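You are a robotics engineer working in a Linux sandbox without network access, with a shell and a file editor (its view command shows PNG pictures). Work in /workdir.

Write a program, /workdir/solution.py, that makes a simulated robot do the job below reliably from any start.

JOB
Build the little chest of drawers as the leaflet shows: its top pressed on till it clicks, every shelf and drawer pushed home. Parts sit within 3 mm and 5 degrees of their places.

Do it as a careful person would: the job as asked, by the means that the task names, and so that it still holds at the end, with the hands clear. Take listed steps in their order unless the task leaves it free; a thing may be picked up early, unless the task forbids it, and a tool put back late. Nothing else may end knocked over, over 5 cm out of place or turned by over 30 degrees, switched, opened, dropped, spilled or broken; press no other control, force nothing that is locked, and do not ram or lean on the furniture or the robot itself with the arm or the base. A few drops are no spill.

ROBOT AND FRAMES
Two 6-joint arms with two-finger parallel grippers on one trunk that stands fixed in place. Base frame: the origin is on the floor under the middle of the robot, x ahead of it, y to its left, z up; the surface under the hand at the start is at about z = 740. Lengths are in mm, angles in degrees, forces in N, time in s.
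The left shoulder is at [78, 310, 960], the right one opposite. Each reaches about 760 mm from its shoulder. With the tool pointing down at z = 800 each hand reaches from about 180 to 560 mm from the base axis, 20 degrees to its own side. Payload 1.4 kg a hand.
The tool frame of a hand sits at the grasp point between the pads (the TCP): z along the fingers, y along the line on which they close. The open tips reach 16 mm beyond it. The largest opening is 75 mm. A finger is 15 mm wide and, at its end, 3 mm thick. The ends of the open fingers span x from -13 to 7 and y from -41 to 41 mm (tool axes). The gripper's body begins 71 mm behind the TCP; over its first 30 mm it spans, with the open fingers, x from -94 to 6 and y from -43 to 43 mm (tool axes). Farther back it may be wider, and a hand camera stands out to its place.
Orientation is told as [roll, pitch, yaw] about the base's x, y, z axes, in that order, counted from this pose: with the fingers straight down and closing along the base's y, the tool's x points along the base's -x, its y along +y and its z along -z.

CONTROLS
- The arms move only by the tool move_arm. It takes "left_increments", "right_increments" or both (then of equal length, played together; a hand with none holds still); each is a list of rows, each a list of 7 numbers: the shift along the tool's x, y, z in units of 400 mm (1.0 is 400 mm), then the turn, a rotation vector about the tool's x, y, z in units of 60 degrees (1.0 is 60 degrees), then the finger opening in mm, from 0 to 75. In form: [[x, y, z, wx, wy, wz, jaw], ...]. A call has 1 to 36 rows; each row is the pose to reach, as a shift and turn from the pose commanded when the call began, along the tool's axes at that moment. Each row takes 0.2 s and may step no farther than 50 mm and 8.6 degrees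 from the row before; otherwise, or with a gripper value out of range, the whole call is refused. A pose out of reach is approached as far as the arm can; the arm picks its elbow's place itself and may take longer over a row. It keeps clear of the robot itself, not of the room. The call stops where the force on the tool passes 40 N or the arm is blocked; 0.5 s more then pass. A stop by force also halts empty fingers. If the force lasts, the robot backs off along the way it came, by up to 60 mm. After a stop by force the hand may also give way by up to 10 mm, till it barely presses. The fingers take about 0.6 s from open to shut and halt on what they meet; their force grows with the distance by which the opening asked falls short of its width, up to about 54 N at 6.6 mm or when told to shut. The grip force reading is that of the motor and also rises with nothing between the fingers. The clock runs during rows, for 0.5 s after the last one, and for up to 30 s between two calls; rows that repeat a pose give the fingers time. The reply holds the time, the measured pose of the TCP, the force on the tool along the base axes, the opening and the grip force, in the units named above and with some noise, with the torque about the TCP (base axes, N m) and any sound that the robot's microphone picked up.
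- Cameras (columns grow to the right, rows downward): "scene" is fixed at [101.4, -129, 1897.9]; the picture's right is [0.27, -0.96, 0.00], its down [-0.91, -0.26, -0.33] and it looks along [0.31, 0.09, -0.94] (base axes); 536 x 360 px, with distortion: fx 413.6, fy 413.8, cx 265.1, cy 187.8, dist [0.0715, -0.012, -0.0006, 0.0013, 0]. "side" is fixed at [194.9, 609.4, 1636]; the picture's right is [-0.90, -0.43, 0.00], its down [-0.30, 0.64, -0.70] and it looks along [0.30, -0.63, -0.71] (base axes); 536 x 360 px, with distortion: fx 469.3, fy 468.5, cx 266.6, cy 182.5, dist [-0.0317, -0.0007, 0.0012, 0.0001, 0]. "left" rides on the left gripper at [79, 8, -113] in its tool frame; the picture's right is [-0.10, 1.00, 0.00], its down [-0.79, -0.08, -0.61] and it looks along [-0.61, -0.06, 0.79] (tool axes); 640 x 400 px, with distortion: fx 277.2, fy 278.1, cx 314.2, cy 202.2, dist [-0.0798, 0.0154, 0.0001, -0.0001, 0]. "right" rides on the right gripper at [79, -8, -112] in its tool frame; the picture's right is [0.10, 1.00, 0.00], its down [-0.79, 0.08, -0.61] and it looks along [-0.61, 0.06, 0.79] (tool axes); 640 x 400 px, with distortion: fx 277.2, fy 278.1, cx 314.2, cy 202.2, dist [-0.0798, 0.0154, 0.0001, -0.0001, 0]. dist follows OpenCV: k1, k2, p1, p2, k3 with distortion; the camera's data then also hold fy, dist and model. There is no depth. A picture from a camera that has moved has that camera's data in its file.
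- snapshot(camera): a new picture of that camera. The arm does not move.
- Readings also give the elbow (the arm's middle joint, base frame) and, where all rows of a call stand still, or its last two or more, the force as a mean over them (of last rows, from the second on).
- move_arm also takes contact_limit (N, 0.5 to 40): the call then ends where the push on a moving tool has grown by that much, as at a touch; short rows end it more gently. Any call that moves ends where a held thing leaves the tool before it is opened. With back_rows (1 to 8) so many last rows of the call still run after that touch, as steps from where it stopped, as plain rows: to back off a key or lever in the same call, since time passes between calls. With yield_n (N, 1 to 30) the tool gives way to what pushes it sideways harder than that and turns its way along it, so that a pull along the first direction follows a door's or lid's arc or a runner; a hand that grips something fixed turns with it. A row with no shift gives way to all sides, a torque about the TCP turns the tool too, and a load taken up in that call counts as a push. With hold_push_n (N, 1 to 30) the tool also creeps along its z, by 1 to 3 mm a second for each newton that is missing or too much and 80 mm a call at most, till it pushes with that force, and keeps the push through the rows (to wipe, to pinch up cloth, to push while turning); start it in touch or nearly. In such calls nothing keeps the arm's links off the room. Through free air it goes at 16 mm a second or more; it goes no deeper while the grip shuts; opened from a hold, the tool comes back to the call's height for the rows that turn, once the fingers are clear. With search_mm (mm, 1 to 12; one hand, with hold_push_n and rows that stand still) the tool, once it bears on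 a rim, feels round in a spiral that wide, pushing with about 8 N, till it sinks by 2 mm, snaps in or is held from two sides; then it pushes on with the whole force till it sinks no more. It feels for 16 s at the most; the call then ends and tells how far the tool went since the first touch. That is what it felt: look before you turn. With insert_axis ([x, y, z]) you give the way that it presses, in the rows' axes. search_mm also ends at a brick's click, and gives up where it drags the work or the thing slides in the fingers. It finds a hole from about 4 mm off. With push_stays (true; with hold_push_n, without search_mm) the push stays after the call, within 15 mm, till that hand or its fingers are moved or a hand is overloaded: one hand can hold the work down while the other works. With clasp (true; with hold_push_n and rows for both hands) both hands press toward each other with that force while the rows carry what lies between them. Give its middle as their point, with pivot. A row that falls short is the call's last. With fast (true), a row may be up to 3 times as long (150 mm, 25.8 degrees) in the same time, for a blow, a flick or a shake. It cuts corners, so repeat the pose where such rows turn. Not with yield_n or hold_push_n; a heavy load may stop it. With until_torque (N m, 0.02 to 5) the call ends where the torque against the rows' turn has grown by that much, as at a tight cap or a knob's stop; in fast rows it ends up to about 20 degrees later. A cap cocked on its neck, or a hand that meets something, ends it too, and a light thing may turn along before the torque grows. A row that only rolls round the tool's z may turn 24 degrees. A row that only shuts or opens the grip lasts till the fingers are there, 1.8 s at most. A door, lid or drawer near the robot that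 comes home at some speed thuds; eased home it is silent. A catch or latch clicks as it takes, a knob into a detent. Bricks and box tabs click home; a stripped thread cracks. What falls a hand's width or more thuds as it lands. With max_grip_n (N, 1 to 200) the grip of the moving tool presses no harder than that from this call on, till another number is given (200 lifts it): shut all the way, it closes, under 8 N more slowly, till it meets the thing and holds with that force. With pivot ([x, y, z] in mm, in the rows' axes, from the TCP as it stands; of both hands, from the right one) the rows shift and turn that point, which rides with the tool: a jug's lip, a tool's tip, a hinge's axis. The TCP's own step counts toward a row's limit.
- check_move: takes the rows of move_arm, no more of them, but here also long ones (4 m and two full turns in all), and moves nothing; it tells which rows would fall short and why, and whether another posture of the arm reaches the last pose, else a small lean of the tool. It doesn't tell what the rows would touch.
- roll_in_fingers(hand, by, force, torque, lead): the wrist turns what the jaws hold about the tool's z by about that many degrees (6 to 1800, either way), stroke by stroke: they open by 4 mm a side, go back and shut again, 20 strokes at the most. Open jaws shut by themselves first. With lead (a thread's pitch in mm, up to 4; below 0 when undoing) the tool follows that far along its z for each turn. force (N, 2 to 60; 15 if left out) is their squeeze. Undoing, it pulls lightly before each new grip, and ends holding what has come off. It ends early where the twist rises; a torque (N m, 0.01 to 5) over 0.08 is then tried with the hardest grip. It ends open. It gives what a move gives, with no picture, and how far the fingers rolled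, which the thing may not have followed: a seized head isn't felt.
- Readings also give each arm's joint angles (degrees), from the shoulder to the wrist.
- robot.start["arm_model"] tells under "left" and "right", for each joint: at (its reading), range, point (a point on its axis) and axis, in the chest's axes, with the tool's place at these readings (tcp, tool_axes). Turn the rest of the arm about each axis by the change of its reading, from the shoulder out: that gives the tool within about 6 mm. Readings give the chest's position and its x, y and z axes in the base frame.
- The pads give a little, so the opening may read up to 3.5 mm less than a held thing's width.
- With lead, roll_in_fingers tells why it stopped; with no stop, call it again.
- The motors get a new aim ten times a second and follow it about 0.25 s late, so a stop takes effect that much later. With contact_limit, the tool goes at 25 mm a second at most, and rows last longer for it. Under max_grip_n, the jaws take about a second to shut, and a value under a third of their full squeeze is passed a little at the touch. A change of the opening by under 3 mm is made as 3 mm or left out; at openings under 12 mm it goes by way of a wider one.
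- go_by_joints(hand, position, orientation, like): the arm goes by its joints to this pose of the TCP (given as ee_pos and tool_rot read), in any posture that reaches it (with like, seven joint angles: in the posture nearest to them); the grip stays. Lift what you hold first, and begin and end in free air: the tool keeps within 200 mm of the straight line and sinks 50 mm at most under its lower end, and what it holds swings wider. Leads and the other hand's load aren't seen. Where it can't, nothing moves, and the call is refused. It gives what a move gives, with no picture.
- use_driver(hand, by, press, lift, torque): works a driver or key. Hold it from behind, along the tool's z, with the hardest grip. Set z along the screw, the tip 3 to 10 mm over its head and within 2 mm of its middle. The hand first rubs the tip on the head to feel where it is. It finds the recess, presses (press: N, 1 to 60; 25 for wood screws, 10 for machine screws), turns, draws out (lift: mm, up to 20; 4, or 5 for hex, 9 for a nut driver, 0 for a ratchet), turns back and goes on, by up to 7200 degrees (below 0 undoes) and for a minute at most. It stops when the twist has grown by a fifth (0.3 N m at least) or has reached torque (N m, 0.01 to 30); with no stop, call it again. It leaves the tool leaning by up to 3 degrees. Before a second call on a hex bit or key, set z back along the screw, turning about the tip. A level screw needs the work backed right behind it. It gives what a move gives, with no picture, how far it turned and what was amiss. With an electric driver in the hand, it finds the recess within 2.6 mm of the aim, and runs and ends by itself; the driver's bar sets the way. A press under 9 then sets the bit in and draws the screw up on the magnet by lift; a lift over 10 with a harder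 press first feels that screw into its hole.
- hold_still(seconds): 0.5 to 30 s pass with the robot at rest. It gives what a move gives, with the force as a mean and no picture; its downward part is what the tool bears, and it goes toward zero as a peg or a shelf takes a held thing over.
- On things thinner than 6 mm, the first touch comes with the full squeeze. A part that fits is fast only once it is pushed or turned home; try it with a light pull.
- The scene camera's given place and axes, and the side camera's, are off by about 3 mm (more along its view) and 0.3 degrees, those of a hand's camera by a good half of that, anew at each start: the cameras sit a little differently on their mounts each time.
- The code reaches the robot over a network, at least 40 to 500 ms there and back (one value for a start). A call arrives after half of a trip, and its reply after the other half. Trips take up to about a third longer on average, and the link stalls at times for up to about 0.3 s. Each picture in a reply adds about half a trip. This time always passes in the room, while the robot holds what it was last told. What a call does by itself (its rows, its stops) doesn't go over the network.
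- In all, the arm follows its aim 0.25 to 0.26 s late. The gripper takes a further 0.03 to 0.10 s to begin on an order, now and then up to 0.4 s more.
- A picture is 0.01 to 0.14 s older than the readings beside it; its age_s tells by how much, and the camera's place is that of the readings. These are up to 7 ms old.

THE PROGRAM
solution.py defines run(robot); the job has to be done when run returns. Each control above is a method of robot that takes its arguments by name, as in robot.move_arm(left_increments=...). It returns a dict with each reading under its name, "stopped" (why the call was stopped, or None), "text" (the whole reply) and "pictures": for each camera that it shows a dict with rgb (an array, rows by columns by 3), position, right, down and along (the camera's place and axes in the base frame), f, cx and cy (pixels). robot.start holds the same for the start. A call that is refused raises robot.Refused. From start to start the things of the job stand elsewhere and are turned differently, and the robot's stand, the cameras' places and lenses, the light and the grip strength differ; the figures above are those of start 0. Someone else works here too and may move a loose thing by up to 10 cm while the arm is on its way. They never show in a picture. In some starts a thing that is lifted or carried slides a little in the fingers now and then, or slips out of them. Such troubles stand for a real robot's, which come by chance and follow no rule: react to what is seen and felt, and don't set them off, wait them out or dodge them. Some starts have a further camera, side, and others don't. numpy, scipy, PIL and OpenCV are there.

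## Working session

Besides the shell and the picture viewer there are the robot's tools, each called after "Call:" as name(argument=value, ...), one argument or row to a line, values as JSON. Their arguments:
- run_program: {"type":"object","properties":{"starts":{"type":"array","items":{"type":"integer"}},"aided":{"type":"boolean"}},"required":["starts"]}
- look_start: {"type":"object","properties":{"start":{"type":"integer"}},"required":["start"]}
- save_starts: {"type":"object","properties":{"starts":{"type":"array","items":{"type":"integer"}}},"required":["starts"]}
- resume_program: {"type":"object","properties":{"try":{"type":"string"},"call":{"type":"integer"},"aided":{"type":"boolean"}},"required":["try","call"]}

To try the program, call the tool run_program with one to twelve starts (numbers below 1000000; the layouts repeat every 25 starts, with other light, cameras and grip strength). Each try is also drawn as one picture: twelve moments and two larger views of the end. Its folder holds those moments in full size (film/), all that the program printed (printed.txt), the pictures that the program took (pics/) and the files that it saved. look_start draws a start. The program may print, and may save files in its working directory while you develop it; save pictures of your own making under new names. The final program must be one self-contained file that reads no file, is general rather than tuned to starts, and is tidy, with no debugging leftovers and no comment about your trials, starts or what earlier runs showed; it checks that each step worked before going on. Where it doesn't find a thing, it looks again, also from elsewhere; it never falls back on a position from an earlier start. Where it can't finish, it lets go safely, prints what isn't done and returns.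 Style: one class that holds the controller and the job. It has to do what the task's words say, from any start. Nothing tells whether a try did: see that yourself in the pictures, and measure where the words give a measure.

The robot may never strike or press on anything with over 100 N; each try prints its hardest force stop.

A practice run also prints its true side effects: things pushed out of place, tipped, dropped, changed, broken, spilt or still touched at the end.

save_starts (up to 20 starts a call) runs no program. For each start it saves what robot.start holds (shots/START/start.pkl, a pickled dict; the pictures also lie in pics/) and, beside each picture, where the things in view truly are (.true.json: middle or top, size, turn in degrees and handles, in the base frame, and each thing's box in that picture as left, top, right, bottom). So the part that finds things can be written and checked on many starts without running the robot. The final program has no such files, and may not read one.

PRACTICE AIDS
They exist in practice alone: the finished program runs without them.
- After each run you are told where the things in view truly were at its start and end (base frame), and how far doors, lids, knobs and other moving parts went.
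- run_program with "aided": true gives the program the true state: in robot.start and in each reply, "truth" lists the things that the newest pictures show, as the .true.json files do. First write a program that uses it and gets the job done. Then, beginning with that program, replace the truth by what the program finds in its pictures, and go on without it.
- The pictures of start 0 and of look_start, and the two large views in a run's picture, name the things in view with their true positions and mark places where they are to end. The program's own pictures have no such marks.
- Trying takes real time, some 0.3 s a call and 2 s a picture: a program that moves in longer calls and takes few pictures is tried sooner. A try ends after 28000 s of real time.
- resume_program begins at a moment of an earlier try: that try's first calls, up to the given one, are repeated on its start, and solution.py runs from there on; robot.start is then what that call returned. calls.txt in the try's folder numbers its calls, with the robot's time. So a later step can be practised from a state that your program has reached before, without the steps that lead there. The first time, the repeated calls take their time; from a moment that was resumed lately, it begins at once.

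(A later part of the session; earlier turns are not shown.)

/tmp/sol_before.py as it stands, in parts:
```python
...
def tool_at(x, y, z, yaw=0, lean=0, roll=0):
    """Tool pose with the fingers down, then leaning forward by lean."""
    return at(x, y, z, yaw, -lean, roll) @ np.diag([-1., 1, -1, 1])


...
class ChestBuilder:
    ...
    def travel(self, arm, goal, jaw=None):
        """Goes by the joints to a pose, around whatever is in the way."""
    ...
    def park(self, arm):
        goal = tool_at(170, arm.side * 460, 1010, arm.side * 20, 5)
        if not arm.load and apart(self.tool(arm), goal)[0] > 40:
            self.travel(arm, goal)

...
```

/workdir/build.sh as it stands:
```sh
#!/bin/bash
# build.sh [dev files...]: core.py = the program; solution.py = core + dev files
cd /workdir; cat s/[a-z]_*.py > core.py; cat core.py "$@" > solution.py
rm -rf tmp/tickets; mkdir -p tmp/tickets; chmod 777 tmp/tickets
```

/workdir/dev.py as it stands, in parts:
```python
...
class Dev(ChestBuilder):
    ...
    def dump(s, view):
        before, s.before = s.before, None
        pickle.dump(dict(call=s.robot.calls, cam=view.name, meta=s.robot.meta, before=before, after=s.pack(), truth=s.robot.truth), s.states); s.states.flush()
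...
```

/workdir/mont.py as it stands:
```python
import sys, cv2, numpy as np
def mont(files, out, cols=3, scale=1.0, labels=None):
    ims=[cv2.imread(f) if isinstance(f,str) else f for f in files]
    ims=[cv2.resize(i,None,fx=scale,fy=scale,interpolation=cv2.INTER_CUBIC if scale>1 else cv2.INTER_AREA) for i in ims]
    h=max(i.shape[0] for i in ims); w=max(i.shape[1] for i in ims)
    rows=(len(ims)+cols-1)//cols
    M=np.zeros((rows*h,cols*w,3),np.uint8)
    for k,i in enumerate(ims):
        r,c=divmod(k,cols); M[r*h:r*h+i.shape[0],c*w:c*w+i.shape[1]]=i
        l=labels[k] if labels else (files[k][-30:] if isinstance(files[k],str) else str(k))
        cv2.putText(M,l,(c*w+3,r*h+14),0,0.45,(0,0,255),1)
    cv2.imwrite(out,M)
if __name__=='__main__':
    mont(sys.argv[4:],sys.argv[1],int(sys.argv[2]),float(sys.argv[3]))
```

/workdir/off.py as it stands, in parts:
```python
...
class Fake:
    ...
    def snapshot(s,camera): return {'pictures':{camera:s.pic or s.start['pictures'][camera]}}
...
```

View /workdir/tmp/a.png

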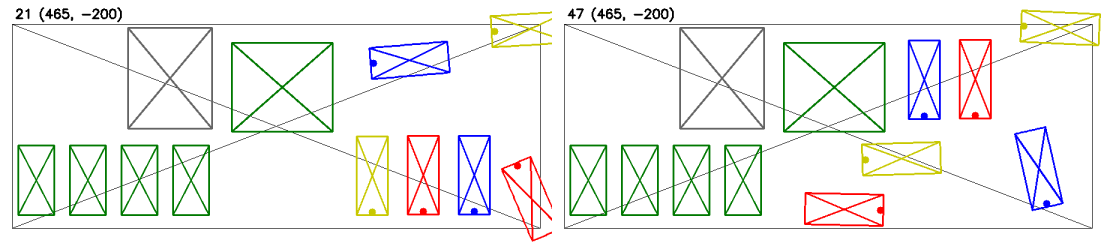

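```bash
cd /workdir; cat s/c_arms.py
```

```text
# ---------------------------------------------------------------- kinematics

JOINTS = [0, 1, 3, 4, 5, 6]  # the readings that belong to real joints
BASE, OFFSET, SAG, LASH, SLACK, MOUNT = (slice(a, b) for a, b in
                                         ((0, 5), (5, 11), (11, 17), (17, 23), (23, 29), (29, 35)))
SLACK_SPREAD = np.array([.12, .08, .08, .1, .1, .1]) * DEG
ERROR_SPREAD = np.r_[7, 7, 4, DEG, DEG,  # the shoulder's place and tilt
                     np.array([1, 1.5, 1.5, 2, 2, 2]) * DEG,  # the joints' zeros
                     np.array([0, .05, .1, .4, .8, 0]) * DEG,  # their sag per N m
                     np.array([.2, .04, .04, .04, .1, .1]) * DEG,  # their backlash
                     SLACK_SPREAD, 1.8, 1.8, 1.8, np.full(3, .2 * DEG)]  # the rest, and the camera's mount
STIFFNESS = np.array([80, 80, 80, 10, 10, 10]) * 1000.  # N mm per radian
FRICTION = np.array([.28, .8, .75, .6, .5, .38]) * DEG  # how far each joint trails its command
TREMORS = FRICTION * list(product([1], *[(1, -1)] * 5))  # swings that free all joints


def forward(arm, joints):
    """Tool pose, and a point and the direction of each joint's axis. Takes stacks of joint angles too."""
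    angles = (joints - arm.zero)[..., None, None]
    steps = np.eye(4) + np.sin(angles) * arm.screws + (1 - np.cos(angles)) * (arm.screws @ arm.screws)
    frames = [steps[..., 0, :, :]]
    for i in range(1, 6):
        frames.append(frames[-1] @ steps[..., i, :, :])
    lines = np.stack(frames, -3) @ arm.lines
    return frames[-1] @ arm.rest, lines[..., :3, 0], lines[..., :3, 1]


def inverse(arm, goals, seed, rounds=12):
    """Joint angles for a stack of tool poses, and by how many mm each is missed."""
    joints = np.array(np.broadcast_to(seed, (len(goals), 6)))
    for _ in range(rounds):
        tools, points, axes = forward(arm, joints)
        turn = rotvec(goals[:, :3, :3] @ tools[:, :3, :3].transpose(0, 2, 1))
        error = np.c_[goals[:, :3, 3] - tools[:, :3, 3], 200 * turn]
        miss = np.linalg.norm(error, axis=1)
        if miss.max() < .01:
            break
        effect = np.concatenate([np.cross(axes, tools[:, None, :3, 3] - points), 200 * axes], -1)
        step = np.linalg.solve(effect @ effect.transpose(0, 2, 1) + 30 * np.eye(6), effect @ error[..., None])[..., 0]
        step *= np.minimum(1, .5 / (np.abs(step).max(1, keepdims=True) + 1e-9))
        joints = np.clip(joints + step, *arm.limits)
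    return joints, miss


def load_middle(arm):
    return apply(arm.load.local, (arm.load.shape.low + arm.load.shape.high) / 2)


def gravity_torques(arm, joints):
    """Roughly the torque in N m that the arm's weight puts on each joint."""
    tool, points, axes = forward(arm, joints)
    weights = ((points[2], 8, 2), (points[3], 7, 3), (points[4], 4, 4), (apply(tool, (-44, 0, -110)), 9, 6))
    if arm.load:
        weights += ((apply(tool, load_middle(arm)), WEIGHTS[arm.load.kind], 6),)
    return sum((np.cross(place - points, (0, 0, -newtons / 1000)) * axes).sum(1) * (np.arange(6) < carriers)
               for place, newtons, carriers in weights)


def bend(arm, joints, force, point):
    """By how much the soft joints must be led ahead for a point of the tool to exert a force."""
    tool, points, axes = forward(arm, joints)
    return np.cross(axes, apply(tool, point) - points) @ force / STIFFNESS


def base_error(arm):
    shoulder = pose(place=arm.lines[0, :3, 0])
    return shoulder @ twisted(np.r_[arm.errors[BASE], 0]) @ inv(shoulder)


def joint_errors(arm, joints):
    errors = arm.errors
    return errors[OFFSET] + errors[SAG] * gravity_torques(arm, joints) + errors[LASH] * arm.backlash + errors[SLACK]


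def body_gap(arm, joints):
    """For each row of joint angles, how far hand, camera and wrist stay off the robot's stand and shoulder."""
    tools, points, _ = forward(arm, joints)
    eye = tools[:, :3, :3] @ EYE + tools[:, :3, 3]
    rim = HAND_RIM @ tools[:, :3, :3].transpose(0, 2, 1) + tools[:, None, :3, 3]
    gaps = [(places - STAND.high)[..., ::2].max(-1).min(1) - radius
            for places, radius in ((eye[:, None], 25), (rim, 8), (points[:, 3:5], 50))]
    off_shoulder = np.maximum(np.linalg.norm(eye[:, :2] - arm.lines[0, :2, 0], axis=1) - 105, eye[:, 2] - 1060)
    return np.min([*gaps, off_shoulder], 0)


def read_pose(reply, hand):
    roll, pitch, yaw = reply[hand + "_tool_rot"]
    return tool_at(*reply[hand + "_ee_pos"], yaw, -pitch, roll)


class ChestBuilder:
    """The controller and the job."""

    def __init__(self, robot):
        self.robot = robot
        self.random = np.random.default_rng(0)
        self.covariance = np.zeros((0, 0))
        self.heard, self.mishaps = "", 0
        self.left, self.right = self.arms = [self.make_arm(hand) for hand in HANDS]
        self.scene = SimpleNamespace(parent=None, local=camera_pose(robot.start["pictures"]["scene"]),
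                                     block=self.add_state([3, 3, 5, *[.3 * DEG] * 3]))
        self.things = []
        self.board = self.add_thing("board", "brown")
        self.plinth, self.top = self.add_thing("plinth"), self.add_thing("top")
        self.uprights = [self.add_thing(kind) for kind in UPRIGHTS]
        self.back = self.add_thing("back", None)
        self.shelves = [self.add_thing("shelf") for _ in range(4)]
        self.drawers = [self.add_thing("drawer", colour) for colour in ("blue", "yellow", "red") for _ in range(2)]

    # ------------------------------------------------------------ arms

    def make_arm(self, hand):
        start = self.robot.start
        model = start["arm_model"][hand]
        chest = np.array(start["chest position"]).round()
        points, axes = np.array(model["point"])[JOINTS] + chest, unit(np.array(model["axis"])[JOINTS])
        screws = np.zeros((6, 4, 4))
        screws[:, :3, :3], screws[:, :3, 3] = [skew(axis) for axis in axes], np.cross(points, axes)
        u, _, vt = np.linalg.svd(np.array(model["tool_axes"]).T)
        zero, tool = np.array(model["at"])[JOINTS] * DEG, read_pose(start, hand)
        return SimpleNamespace(
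            hand=hand, side=1 if hand == "left" else -1, zero=zero, screws=screws,
            lines=np.stack([np.c_[points, np.ones(6)], np.c_[axes, np.zeros(6)]], -1),
            rest=pose(u @ vt, model["tcp"] + chest), limits=np.array(model["range"])[JOINTS].T * DEG,
            mount=inv(tool) @ camera_pose(start["pictures"][hand]), joints=zero.copy(), command=zero.copy(),
            commanded=tool, in_step=False, lead=np.zeros(6), bias=np.zeros(6), backlash=np.zeros(6), tremor=TREMORS[12],
            errors=np.zeros(len(ERROR_SPREAD)), block=self.add_state(ERROR_SPREAD),
            haven=None, focus=np.zeros(3), jaw=75., gap=start[hand + "_finger_gap"],
            load=None, grip=None, opening=75., width=0.)

    def tool(self, arm, joints=None):
        """The true pose of the tool, as well as it is known."""
        joints = arm.joints if joints is None else joints
        return base_error(arm) @ forward(arm, joints + joint_errors(arm, joints))[0]

    def solve(self, arm, goals):
        """The joint readings at which the tool truly takes these poses, and the misses."""
        goals = inv(base_error(arm)) @ np.array(goals)
        outward = goals[:, :2, 3] - arm.lines[0, :2, 0]
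        seeds = np.tile(np.array([0, 10, 100, 40, 90, 0]) * DEG, (len(goals), 1))
        seeds[:, 0] = -np.arctan2(outward[:, 1], outward[:, 0])
        joints, miss = inverse(arm, goals, seeds, 25)
        return joints - joint_errors(arm, joints[len(joints) // 2]), miss

    def reach_margin(self, arm, goals):
        """Degrees by which each pose stays off the joints' limits, a straight elbow, the robot's body and the parts."""
        joints, miss = self.solve(arm, goals)
        margins = np.minimum(joints - arm.limits[0], arm.limits[1] - joints) / DEG
        margins[:, 2] = np.minimum(margins[:, 2], (joints[:, 2] / DEG - 26) / 2)
        gaps = np.minimum(body_gap(arm, joints), self.wrist_gap(arm, joints))
        return np.where(miss < 1, np.minimum(margins.min(1), gaps / 2), -10 - miss)

    def sense(self, arm, reading, rough_joints):
        """Takes in a tool pose as read. The more the arm has moved, the less is known of its slack."""
        joints = inverse(arm, reading[None], rough_joints)[0][0]
        step = joints - arm.joints
        arm.joints, arm.backlash = joints, np.clip(arm.backlash + step / (.18 * DEG), -1, 1)
        travel = np.abs(step).max() / DEG
        keep = np.exp(-travel / 25)
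        slack = np.arange(arm.block.start, arm.block.stop)[SLACK]
        arm.errors[SLACK] *= keep
        self.covariance[slack] *= keep
        self.covariance[:, slack] *= keep
        self.covariance[slack, slack] += (1 - keep ** 2 + .08 * np.clip(travel - .1, 0, 1)) * SLACK_SPREAD ** 2

    def take(self, arm, reply):
        self.sense(arm, read_pose(reply, arm.hand), np.array(reply[arm.hand + "_joint angles"])[JOINTS] * DEG)
        for each in self.arms:
            each.gap = reply[each.hand + "_finger_gap"]

    def send(self, arm, commands):
        """Plays joint commands as rows of tool poses."""
        poses, last = [], arm.commanded
        for goal in forward(arm, np.array(commands))[0]:
            distance, angle = apart(last, goal)
            count = int(max(distance / 46, angle / 7.5)) + 1
            poses += [between(last, goal, k / count) for k in range(1, count + 1)]
            last = goal
        for first in range(0, len(poses), 36):
            steps = [inv(arm.commanded) @ goal for goal in poses[first:first + 36]]
            rows = [np.r_[s[:3, 3] / 400, rotvec(s[:3, :3]) / DEG / 60, arm.jaw].tolist() for s in steps]
            reply = self.robot.move_arm(**{arm.hand + "_increments": rows})
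            arm.commanded = poses[first:first + 36][-1]
            self.take(arm, reply)
            self.heard += "".join(line for line in reply["text"].splitlines() if line.startswith("heard"))
            short = "out of reach" in reply["text"]
            halted = reply["stopped"] or (short and apart(arm.commanded, read_pose(reply, arm.hand))[0] > 15)
            for reset in self.arms if reply["stopped"] else [arm] * short:
                reset.command, reset.commanded = reset.joints.copy(), forward(reset, reset.joints)[0]
                reset.in_step = False
            for each in self.arms:
                gone = each.gap < 1.2 or (each is arm and "left the tool" in str(reply["stopped"]))
                if each.load and (gone or abs(each.gap - each.width) > 2.5):
                    self.lose(each)
            if halted:
                raise RuntimeError(f"the {arm.hand} arm was stopped")
            if short:
                return
        arm.command = np.array(commands[-1])

    def lose(self, arm):
        """A thing has left its grip. It may have fallen, or be caught in the fingers in some other way."""
        thing, slid = arm.load, arm.gap > 1.2 and abs(arm.gap - arm.width) < 1.5
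        if slid and thing.kind not in FACE_HEIGHT:
            raise RuntimeError(f"the {thing.kind} has slid in the fingers")
        arm.width = arm.gap
        thing.known, thing.fallen = False, True
        if arm.gap < 1.2:
            arm.load = None
            self.put(thing, None, self.place(thing), 0, 0)
        raise RuntimeError(f"the {thing.kind} slipped")

    def get_in_step(self, arm):
        """Rows are relative, so after a stop the commanded pose is set anew, once the hand is in free air."""
        if arm.in_step or self.clearance(self.moving_points(arm), self.tool(arm)[None])[0] < 20:
            return
        goal = forward(arm, arm.joints)[0]
        angles = Rotation.from_matrix(goal[:3, :3] @ np.diag([-1, 1, -1])).as_euler("xyz", degrees=True)
        command = arm.joints.copy()
        try:
            reply = self.robot.go_by_joints(hand=arm.hand, position=goal[:3, 3].tolist(), orientation=angles.tolist(),
                                            like=np.insert(command / DEG, 2, 0).tolist())
        except self.robot.Refused:
            return
        arm.command, arm.commanded, arm.in_step, arm.bias = command, goal, not reply["stopped"], np.zeros(6)
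        self.take(arm, reply)

    def follow(self, arm, path, tremor=None, push=None):
        """Leads the joints along a path, ahead of what friction and the load hold back.

        A tremor (a size for each row) keeps the joints from sticking. A push (a force for each row)
        is exerted at the point that the hand works with.
        """
        last, commands = arm.joints, []
        for row, joints in enumerate(path):
            if tremor is None:
                arm.lead = np.clip(arm.lead + 8 * (joints - last), -FRICTION, FRICTION)
            else:
                arm.lead = arm.tremor * tremor[row] * (-1) ** (len(path) - row)
            commands.append(joints + arm.bias + arm.lead)
            if arm.load:
                commands[-1] += bend(arm, joints, (0, 0, WEIGHTS[arm.load.kind]), load_middle(arm))
            if push is not None:
                commands[-1] += bend(arm, joints, push[row], arm.focus)
            last = joints
        self.send(arm, commands)
        if tremor is not None and max(tremor) > 0:
            arm.backlash = np.zeros(6)

    def work_with(self, arm, point, way=np.zeros(3)):
        """Sets the point of the tool that works, and picks the tremor that moves it least, or mainly along a way."""
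        tool, points, axes = forward(arm, arm.joints)
        swings = TREMORS @ np.cross(axes, apply(tool, point) - points)
        harm = np.linalg.norm(swings - .7 * np.outer(swings @ way, way), axis=1)
        arm.focus, arm.tremor = point, TREMORS[harm.argmin()]

    def joint_path(self, arm, tools):
        joints, miss = inverse(arm, inv(base_error(arm)) @ np.array(tools), arm.joints, 25)
        if miss[-1] > 8:
            raise RuntimeError(f"a pose is out of the {arm.hand} arm's reach")
        return [q - joint_errors(arm, q) for q in joints]

    def move(self, arm, *goals, step=35):
        """Moves the tool in straight lines through true poses, easing in and out."""
        corners = [self.tool(arm), *goals]
        lengths = [max(distance / step, angle / 6) + 1e-6 for distance, angle in map(apart, corners, corners[1:])]
        tools = []
        for start, end, length in zip(corners, goals, lengths):
            tools += [between(start, end, share) for share in eased(int(1.25 * length) + 1)]
        self.follow(arm, self.joint_path(arm, tools + tools[-1:]))

    def settle(self, arm, goal, within, tries):
        """In free air, goes to a pose with a fading tremor till the working point is within so many mm of its aim."""
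        for _ in range(tries):
            start = self.tool(arm)
            count = int(max(apart(start, goal)) / 8) + 1
            path = self.joint_path(arm, [between(start, goal, min(k / count, 1)) for k in range(1, count + 11)])
            self.follow(arm, path, np.r_[np.full(count, 1.5), np.linspace(2.1, .7, 9), 0])
            tool = self.tool(arm)
            if apart(tool, goal)[0] > 18:
                raise RuntimeError(f"something holds the {arm.hand} arm up")
            arm.bias = np.clip(arm.bias + .6 * (path[-1] - arm.joints), -1.2 * DEG, 1.2 * DEG)
            if np.hypot(np.linalg.norm(apply(tool, arm.focus) - apply(goal, arm.focus)), apart(tool, goal)[1]) < within:
                break

    def set_jaw(self, arm, jaw, rows=4):
        arm.jaw = float(jaw)
        self.send(arm, [arm.command] * rows)
```

```bash
cd /workdir && sed -n 1,60p s/b_pictures.py; grep -n "def from_above" -A8 s/b_pictures.py; cat tmp/smoke.py; cat tmp/x_plain.py
```

```text
# ---------------------------------------------------------------- pictures

def camera_pose(picture):
    u, _, vt = np.linalg.svd(np.c_[picture["right"], picture["down"], picture["along"]])
    return pose(u @ vt, picture["position"])


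def make_view(name, picture):
    rgb = np.asarray(picture["rgb"], np.float32) / 255
    grey = rgb.mean(2)
    return SimpleNamespace(
        name=name, rgb=rgb, size=np.array(rgb.shape[1::-1]), given=camera_pose(picture),
        channels=np.dstack([grey, .7 * (rgb[..., 0] - rgb[..., 2]), 1.5 * (rgb[..., 1] - grey)]),
        focal=np.array([picture["f"], picture.get("fy", picture["f"])]),
        centre=np.array([picture["cx"], picture["cy"]]), dist=np.array(picture.get("dist", np.zeros(5)), float))


def pixels(view, points):
    """Pixel positions of points in the camera's frame."""
    flat = points[..., :2] / np.maximum(points[..., 2:], 1)
    x, y = flat[..., :1], flat[..., 1:]
    r2 = np.minimum(x * x + y * y, 3)
    k1, k2, p1, p2, k3 = view.dist
    skewed = np.concatenate([2 * p1 * x * y + p2 * (r2 + 2 * x * x), p1 * (r2 + 2 * y * y) + 2 * p2 * x * y], -1)
    return (flat * (1 + r2 * (k1 + r2 * (k2 + r2 * k3))) + skewed) * view.focal + view.centre


def in_picture(view, points):
    uv = pixels(view, points)
    ahead = (points[..., 2] > 20) & (np.linalg.norm(points[..., :2], axis=-1) < 1.7 * points[..., 2])
    return ahead & (uv > 3).all(-1) & (uv < view.size - 4).all(-1)


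def from_above(camera, points, steepness=.3):
    """Whether the view of these points is steep enough to make out what lies there."""
    return unit(camera[:3, 3] - points)[..., 2] > steepness


def sample(image, uv):
    return cv2.remap(image, uv.astype(np.float32), None, cv2.INTER_LINEAR, borderMode=cv2.BORDER_REPLICATE)


def edge_profiles(view, ends, reach):
    """Contrast across stretches of edge, in half pixels up to reach on either side of them."""
    normal = unit(ends[:, 1] - ends[:, 0]) @ [[0, 1], [-1, 0]]
    offsets = np.arange(-2 * reach - 4, 2 * reach + 5) / 2
    spots = ends[:, :1] + np.linspace(0, 1, 5)[:, None] * (ends[:, 1:] - ends[:, :1])
    grid = spots[:, :, None] + offsets[:, None] * normal[:, None, None]
    values = sample(view.channels, grid.reshape(len(ends), -1, 2)).reshape(len(ends), 5, -1, 3).mean(1)
    slope = np.linalg.norm(gaussian_filter1d(values, 1.4, axis=1, order=1), axis=2) * 2
    return (slope / (gaussian_filter1d(values[..., 0], 12, axis=1) + .15))[:, 4:-4]


def nearest_peaks(contrast, reach):
    """Offset and trust of the best edge near the middle of each profile."""
    inner = contrast[:, 1:-1]
    offsets = np.arange(inner.shape[1]) / 2 - reach + .5
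    peaks = np.where((inner > contrast[:, :-2]) & (inner >= contrast[:, 2:]), inner, 0)
    best = (peaks * np.exp(-.5 * (offsets / (.6 * reach)) ** 2)).argmax(1)
    rows = np.arange(len(best))
34:def from_above(camera, points, steepness=.3):
35-    """Whether the view of these points is steep enough to make out what lies there."""
36-    return unit(camera[:3, 3] - points)[..., 2] > steepness
37-
38-
39-def sample(image, uv):
40-    return cv2.remap(image, uv.astype(np.float32), None, cv2.INTER_LINEAR, borderMode=cv2.BORDER_REPLICATE)
41-
42-
# runs solution.py against a crude kinematic stand-in until the first hand picture; catches harness bugs
import runpy,pickle,os,sys,numpy as np
os.makedirs('/workdir/tmp/smoke',exist_ok=True); os.chdir('/workdir/tmp/smoke')
st=pickle.load(open('/workdir/shots/0/start.pkl','rb'))
class Done(BaseException): pass
class R:
    start=st; Refused=KeyError; n=0
    def snapshot(s,camera):
        if camera!='scene': raise Done
        return dict(st,pictures={camera:st['pictures'][camera]})
    def move_arm(s,**k): s.n+=1; raise Done
    go_by_joints=move_arm
g=runpy.run_path('/workdir/solution.py'); g=g['run'].__globals__
g['ChestBuilder'].park=lambda s,a:None
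try: g['run'](R())
except Done: print('smoke ok')
def script(b):
    b.build()
```

```bash
cd /workdir; cat dev.py; sed -n 1,40p tmp/t_plan2.py | head -30; grep -n "def face_template" -A24 s/b_pictures.py
```

```text
import pickle, time, traceback, copy
RESUME = None


class Spy:
    def __init__(s, robot):
        s.r = robot; s.start = robot.start; s.Refused = robot.Refused; s.calls = 0; s.last = robot.start; s.truth = robot.start.get('truth'); s.wait = 0
    def __getattr__(s, name):
        def call(**k):
            t = time.time(); s.calls += 1
            r = getattr(s.r, name)(**k); s.wait += time.time() - t
            if name == 'snapshot':
                s.truth = r.get('truth'); s.meta = {a: b for a, b in r['pictures'][k['camera']].items() if a != 'rgb'}
            else: s.last = r
            return r
        return call


def nm(b, t):
    return t.kind[:5].strip() + (t.colour[0] + str(b.drawers.index(t) % 2) if t.kind == 'drawer' else str([x is t for x in b.shelves].index(True)) if t.kind == 'shelf' else '') if t.kind != 'drawer' else t.colour[0] + str([x is t for x in b.drawers].index(True) % 2)


class Dev(ChestBuilder):
    def __init__(s, robot):
        s.out = open('log.txt', 'w'); s.states = open('states.pkl', 'wb'); s.t0 = time.time()
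        s.moves = open('moves.pkl', 'wb')
        if RESUME:
            s.robot = Spy(robot); s.unpack(open(RESUME, 'rb').read()); s.robot.calls = int(RESUME.split('_')[-1][:-4])
        else: super().__init__(Spy(robot))
    def say(s, *a):
        print('[%d]' % s.robot.calls, *[np.round(x, 1).tolist() if isinstance(x, np.ndarray) else '%.2f' % x if isinstance(x, float) else x for x in a], file=s.out, flush=True)
    def state(s): return {k: v for k, v in s.__dict__.items() if k not in ('robot', 'out', 'states', 'moves')}
    def pack(s):
        d = s.state()
        for t in s.things: t.shape = None
        raw = pickle.dumps(d)
        for t in s.things: t.shape = SHAPES[t.kind]
        return raw
    def unpack(s, raw):
        s.__dict__.update(pickle.loads(raw))
        pass
        for t in s.things: t.shape = SHAPES[t.kind]
    def snapshot(s, name):
        view = super().snapshot(name); s.before = None; raw = s.pack(); s.before = raw
        return view
    def dump(s, view):
        before, s.before = s.before, None
        pickle.dump(dict(call=s.robot.calls, cam=view.name, meta=s.robot.meta, before=before, after=s.pack(), truth=s.robot.truth), s.states); s.states.flush()
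    def look(s, arm, *a, **k):
        c0 = s.camera(arm.hand)[0]; t = time.process_time()
        view = super().look(arm, *a, **k); s.dump(view)
        s.say('look', arm.hand[0], '' if view.trusted else 'UNTRUSTED', 'cam moved %.1f %.2f' % apart(c0, s.camera(arm.hand)[0]), ' '.join('%s:%d/%.0f' % (nm(s, x), x.shown, 100 * x.support) for x in s.things if x.shown), 'lost:' + ','.join(nm(s, x) for x in s.things if not x.known), '%.1fs' % (time.process_time() - t))
        return view
    def find_board(s):
        try: super().find_board()
        finally:
            s.dump(SimpleNamespace(name='scene')); s.say('board', s.board.local[:2, 3], heading(s.board.local), 'lost:' + ','.join(nm(s, x) for x in s.things if not x.known))
    def search(s, view, thing, *a, **k):
        r = super().search(view, thing, *a, **k); s.say('search', nm(s, thing), r, s.place(thing)[:3, 3], heading(s.place(thing))); return r
    def send(s, arm, commands):
        try: super().send(arm, commands)
        finally: s.sent(arm, commands)
    def sent(s, arm, commands):
        L = s.robot.last
        pickle.dump(dict(call=s.robot.calls, hand=arm.hand, cmd=np.array(commands[-1]), q=arm.joints, f=L[arm.hand + '_ft_force'], t=L[arm.hand + '_ft_torque'], gap=arm.gap, grip=L[arm.hand + '_grip_force'], text=L['text']), s.moves); s.moves.flush()
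        if L['stopped']: s.say('STOPPED', arm.hand, L['stopped'])
        odd = [l for l in L['text'].split('\n') if not l.startswith(('clock', 'left_', 'right_', 'chest ', 'stops so far', 'left joints', 'right joints'))]
        if odd: s.say('TEXT', odd)
        if np.linalg.norm(L[arm.hand + '_ft_force']) > 20: s.say('FORCE', np.array(L[arm.hand + '_ft_force']))
    def settle(s, arm, goal, *a, **k):
        n = s.robot.calls; r = super().settle(arm, goal, *a, **k); T = s.tool(arm)
        s.say('settle', arm.hand[0], s.robot.calls - n, 'err', T[:3, 3] - goal[:3, 3], rotvec(T[:3, :3] @ goal[:3, :3].T) / DEG); return r
    def set_jaw(s, arm, jaw, *a, **k):
        super().set_jaw(arm, jaw, *a, **k); s.say('jaw', arm.hand[0], jaw, arm.gap, s.robot.last[arm.hand + '_grip_force'])
    def grasp(s, arm, thing, grip):
        s.say('grip', arm.hand[0], nm(s, thing), 'w', grip.width, grip.worth, grip.tool[:3, 3], grip.tool[:3, 2], 'at', s.place(thing)[:3, 3], heading(s.place(thing)), 'up', s.place(thing)[2, :3])
        super().grasp(arm, thing, grip)
    def slid_pose(s, thing, view):
        t = time.process_time(); r = super().slid_pose(thing, view); s.say('SLID?', nm(s, thing), '%.1f %.1f' % apart(r, s.place(thing)), '%.0fs' % (time.process_time() - t)); return r
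    def lift(s, arm, thing, grip):
        super().lift(arm, thing, grip)
        name = nm(s, thing); drops = getattr(s, 'drops', [])
        s.pending = None
        if name in drops: drops.remove(name); s.pending = thing
    def follow(s, arm, path, *a, **k):
        if getattr(s, 'pending', None) is not None and arm.load is s.pending:
            s.pending = None; n = int(s.random.integers(1, min(len(path), 15) + 1))
            super().follow(arm, path[:n]); load, arm.load = arm.load, None
            s.say('DROP', nm(s, load), s.place(load)[:3, 3], s.place(load)[2, :3])
            s.set_jaw(arm, min(arm.width + getattr(s, "wide", 12), 75), 4); arm.load = load; s.set_jaw(arm, 0, 6)
            raise RuntimeError('not dropped')
        super().follow(arm, path, *a, **k)
    def set_down(s, arm, frame):
        s.say('SETDOWN', arm.hand[0], nm(s, arm.load), (inv(s.board.local) @ frame)[:3, 3], heading(frame), frame[2, :3]); super().set_down(arm, frame)
    def hand_over(s, giver):
        t = time.process_time(); s.say('HANDOVER', giver.hand[0], nm(s, giver.load)); super().hand_over(giver); s.say('handed %.0fs' % (time.process_time() - t))
    def fallen_pose(s, thing, views, centre):
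        t = time.process_time()
        pickle.dump(dict(state=s.pack(), thing=[x is thing for x in s.things].index(True), centre=centre, truth=s.robot.truth,
                         views=[SimpleNamespace(**{k: v for k, v in w.__dict__.items() if k != 'channels'} | dict(rgb=(w.rgb * 255).astype(np.uint8), clues=w.clues.astype(np.float16))) for w in views]), open('hunt_%d.pkl' % s.robot.calls, 'wb'))
        r = super().fallen_pose(thing, views, centre)
        s.say('HUNT', nm(s, thing), len(views), apply(r, middle(thing.kind)), heading(r), 'up', r[2, :3] * 10, '%.0fs' % (time.process_time() - t)); return r
    def offset(s, thing, seat, point=(0, 0, 0)):
        r = super().offset(thing, seat, point); s.say('  offset', nm(s, thing), r if r.size < 7 else np.abs(r).max(0)); return r
    def attempt(s, name, step, *a):
        def logged(*a):
            try: step(*a)
            except RuntimeError as e: s.say('TROUBLE', name, e); raise
        s.say('STEP', name)
        import io, contextlib
        with contextlib.redirect_stdout(io.StringIO()): r = super().attempt(name, logged, *a)
        s.stepno = getattr(s, 'stepno', 0) + 1; s.checkpoint('s%d' % s.stepno); return r
    def steps(s):
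        if not RESUME: return super().steps()
        if s.stepno > 8:
            class Fixed(list):
                def sort(self, **k): pass
            order = s.shelves if getattr(s, 'sorted', 0) else sorted(s.shelves, key=lambda t: (t.parent is not s.plinth, round(t.local[2, 3] / 45) * (t.parent is s.plinth), t.local[1, 3]))
            keep, s.shelves = s.shelves, Fixed(order); out = [x for x in super().steps()][s.stepno:]; s.shelves = order; return out
        import itertools
        return itertools.islice(super().steps(), s.stepno, None)
    def push_home(s, thing, seat):
        n = s.robot.calls; c = s.plinth.local
        try: super().push_home(thing, seat)
        finally: s.say('PUSHED', nm(s, thing), s.robot.calls - n, (inv(s.plinth.local @ seat) @ s.place(thing))[:3, 3], 'chest moved %.1f %.1f' % apart(c, s.plinth.local))
    def touched_depth(s, arm, thing, seat):
        r = super().touched_depth(arm, thing, seat); s.say('  touch %.1f' % r, (inv(s.plinth.local @ seat) @ s.tool(arm) @ inv(pusher(thing.kind, seat)))[:3, 3], 'seen %.1f' % (inv(seat) @ thing.local)[0, 3]); return r
    def look_both(s, arm, thing):
        r = super().look_both(arm, thing); s.say('  support', nm(s, thing), float(r)); return r
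    def route(s, arm, goal, points):
        t = time.process_time(); r = super().route(arm, goal, points); s.say('route', arm.hand[0], len(r), goal[:3, 3], '%.1fs' % (time.process_time() - t)); return r
    def try_entry(s, arm, seat, plan, scatter):
        t = arm.load; n = s.robot.calls; ok = super().try_entry(arm, seat, plan, scatter)
        rot = rotvec((inv(s.place(s.plinth) @ seat) @ s.place(t))[:3, :3]) / DEG
        s.say('TRIAL', {'drawer': 'D' + str(t.colour)[0], 'top': 'T', 'back': 'B', 'shelf': 'S'}.get(t.kind, 'U'), 0, int(ok), s.robot.calls - n, np.zeros(3), ChestBuilder.offset(s, t, seat @ plan.goal, plan.tips[0]), rot)
        return ok
    def feed_on(s, arm, seat, plan):
        ok = super().feed_on(arm, seat, plan); s.say('FEDON', nm(s, arm.load), bool(ok), ChestBuilder.offset(s, arm.load, seat, plan.tips[0])); return ok
    def checkpoint(s, name):
        s.before = None; open('ck_%s_%d.pkl' % (name, s.robot.calls), 'wb').write(s.pack()); s.say('CHECKPOINT', name, 'real %.0f wait %.0f cpu %.0f' % (time.time() - s.t0, s.robot.wait, time.process_time()))
    def report(s):
        for arm in s.arms: e = arm.errors; s.say(arm.hand, 'base', e[:3], e[3:5] / DEG, 'off', e[OFFSET] / DEG, 'lash', e[LASH] / DEG * 10, 'mount', e[MOUNT][:3], 'bias', arm.bias / DEG)
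        for t in s.things: s.say(nm(s, t), t.known, s.place(t)[:3, 3], heading(s.place(t)), 'knob', float(t.knob))


def run(robot):
    b = Dev(robot)
    try: script(b)
    except Exception:
        b.say(traceback.format_exc()); print(traceback.format_exc().splitlines()[-1])
    b.checkpoint('end'); b.report()


def ticket():
    import os
    for n in range(100):
        try: os.mkdir('/workdir/tmp/tickets/%d' % n); return n
        except FileExistsError: pass
        except Exception: return int(time.time() * 1000) % 6
from off import *
W=pickle.load(open('tmp/worlds.pkl','rb'))
def world(n):
    b,T,_=W[n]; b=pickle.loads(pickle.dumps(b))
    for t in b.things: t.shape=SHAPES[t.kind]; t.fallen=False
    sh=[x for x in T if 'shelf' in x['name']]; top=max(sh,key=lambda x:x['centre'][1])['centre']
    b.board.local=at(top[0]+90,top[1]-400,749)
    for k,s in enumerate(b.shelves): b.put(s,None,b.board.local@at(-90,142+86*k,9),1,1)
    b.put(b.plinth,None,b.board.local@at(65,-10),1,1); b.top.known=False
    D=[x for x in T if 'screw drawer' in x['name']]; U=[]
    for x in D:
        if not any(np.linalg.norm(np.subtract(x['centre'],u['centre']))<5 for u in U): U.append(x)
    assert len(U)==6,(n,len(U))
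    for d in b.drawers:
        x=[u for u in U if d.colour in u['name']][0]; U.remove(x)
        b.put(d,None,at(*x['centre'][:2],749,x['yaw']+90)@at(8),1,1)
    return b
def assemble(b):
    b.put(b.plinth,None,b.choose_site(),1,1)
    for u,y in zip(b.uprights,(-66,0,66)): b.put(u,b.plinth,at(0,y,24),1,1)
    b.put(b.back,b.plinth,at(61.6,0,24),1,1); b.put(b.top,b.plinth,at(z=154.6),1,1)
class Stop(Exception): pass
if __name__=='__main__':
  for n in map(int,sys.argv[1:]):
    b=world(n); assemble(b); C=b.plinth.local; t0=time.time()
    wm=[min(b.reach_margin(a,C@np.array(WORK_POSES[a.hand]))) for a in b.arms]
    o='%d b%s site %s %d work %s sh'%(n,b.board.local[:2,3].astype(int),C[:2,3].astype(int),round(heading(C)),np.round(wm).astype(int))
    def grasp(arm,thing,ch,targets=()):
        m=b.grip_merits(arm,thing,ch,b.place(thing),targets); b.k=np.minimum(m,8).argmax(); raise Stop
    b.grasp=grasp
99:def face_template(kind, yaw, step):
100-    """Edge directions and area of a part's upper face, as seen from above."""
101-    shape, height = SHAPES[kind], FACE_HEIGHT[kind]
102-    turn = at(yaw=yaw)
103-    half = (np.abs(apply(turn, shape.corners)).max(0)[:2] / step + 2).astype(int)
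104-    template = np.zeros((*(2 * half + 1), 3), np.float32)
105-    for a, b in apply(turn, shape.edges[(np.abs(shape.edges[..., 2] - height) < .1).all(1)]):
106-        spots = np.linspace(a, b, int(np.linalg.norm(b - a) / step) + 2)[:, :2]
107-        across = 2 * np.arctan2(b[0] - a[0], a[1] - b[1])
108-        np.add.at(template, tuple((spots / step + half).round().astype(int).T), (np.cos(across), np.sin(across), 0))
109-    template /= np.linalg.norm(template, axis=2).sum()
110-    grid = np.stack(np.meshgrid(*[np.arange(-h, h + 1) * step for h in half], [0], indexing="ij"), -1)[:, :, 0]
111-    corners = shape.corners[shape.corners[:, 2] == height]
112-    beyond = (np.abs(apply(inv(turn), grid)) - corners.max(0))[..., :2].max(-1)
113-    template[..., 2] = (beyond < 0) / (beyond < 0).sum() * .5
114-    return template, half
115-
116-
117-def edge_tensor(channels):
118-    """The doubled angle of the gradient at each pixel, as a vector that is near unit length on a clear edge."""
119-    smooth = cv2.GaussianBlur(channels, None, .8)
120-    first, second = np.gradient(smooth, axis=(0, 1)) / (cv2.blur(smooth[..., 0], (9, 9))[..., None] + .15)
121-    tensor = np.dstack([(first * first - second * second).sum(2), 2 * (first * second).sum(2)])
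122-    return tensor / (np.linalg.norm(tensor, axis=2, keepdims=True) + .06 ** 2)
123-
```

```bash
cd /workdir && cat > x.py <<'EOF'
def script(b):
    for arm in b.arms: b.park(arm)
    b.dump(b.snapshot("scene"))
    for arm in b.arms:
        for x, y, z, yaw, lean in ((250, 200, 1060, -25, 0), (300, 140, 1080, -5, -8), (330, 330, 1060, -65, 5)):
            b.travel(arm, tool_at(x, arm.side * y, z, yaw * arm.side, lean))
            b.dump(b.snapshot(arm.hand))
        b.park(arm)
EOF
./build.sh dev.py x.py && python tmp/smoke.py; cat off.py | head -40
```

```text
RuntimeError: a pose is out of the left arm's reach
import os; os.environ['OMP_NUM_THREADS']=os.environ['OPENBLAS_NUM_THREADS']='1'
import sys,pickle,time,json,glob; sys.path.insert(0,'/workdir')
from core import *
from mont import mont
cv2.setNumThreads(1)
np.set_printoptions(precision=2,suppress=True,linewidth=170)
class Fake:
    Refused=KeyError
    def __init__(s,start): s.start=start; s.pic=None
    def snapshot(s,camera): return {'pictures':{camera:s.pic or s.start['pictures'][camera]}}
def overlay(b,view,scale=1.5,crop=None,lines=True):
    im=cv2.resize((view.rgb[:,:,::-1]*255).astype(np.uint8),None,fx=scale,fy=scale,interpolation=cv2.INTER_CUBIC)
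    if lines:
      m=b.stretches(view,[t for t in b.things if t.known])
      for o,uv in zip(m.owner,m.uv):
        p,q=(((uv+.5)*scale-.5)*16).round().astype(int); cv2.line(im,tuple(p),tuple(q),[(0,255,0),(255,0,255),(255,255,0)][o%3],1,cv2.LINE_AA,4)
    if view.name!='scene': im=im[::-1,::-1].copy()
    return im if crop is None else im[int(crop[1]*scale):int(crop[3]*scale),int(crop[0]*scale):int(crop[2]*scale)].copy()
def wrap(a): return (a+180)%360-180
```

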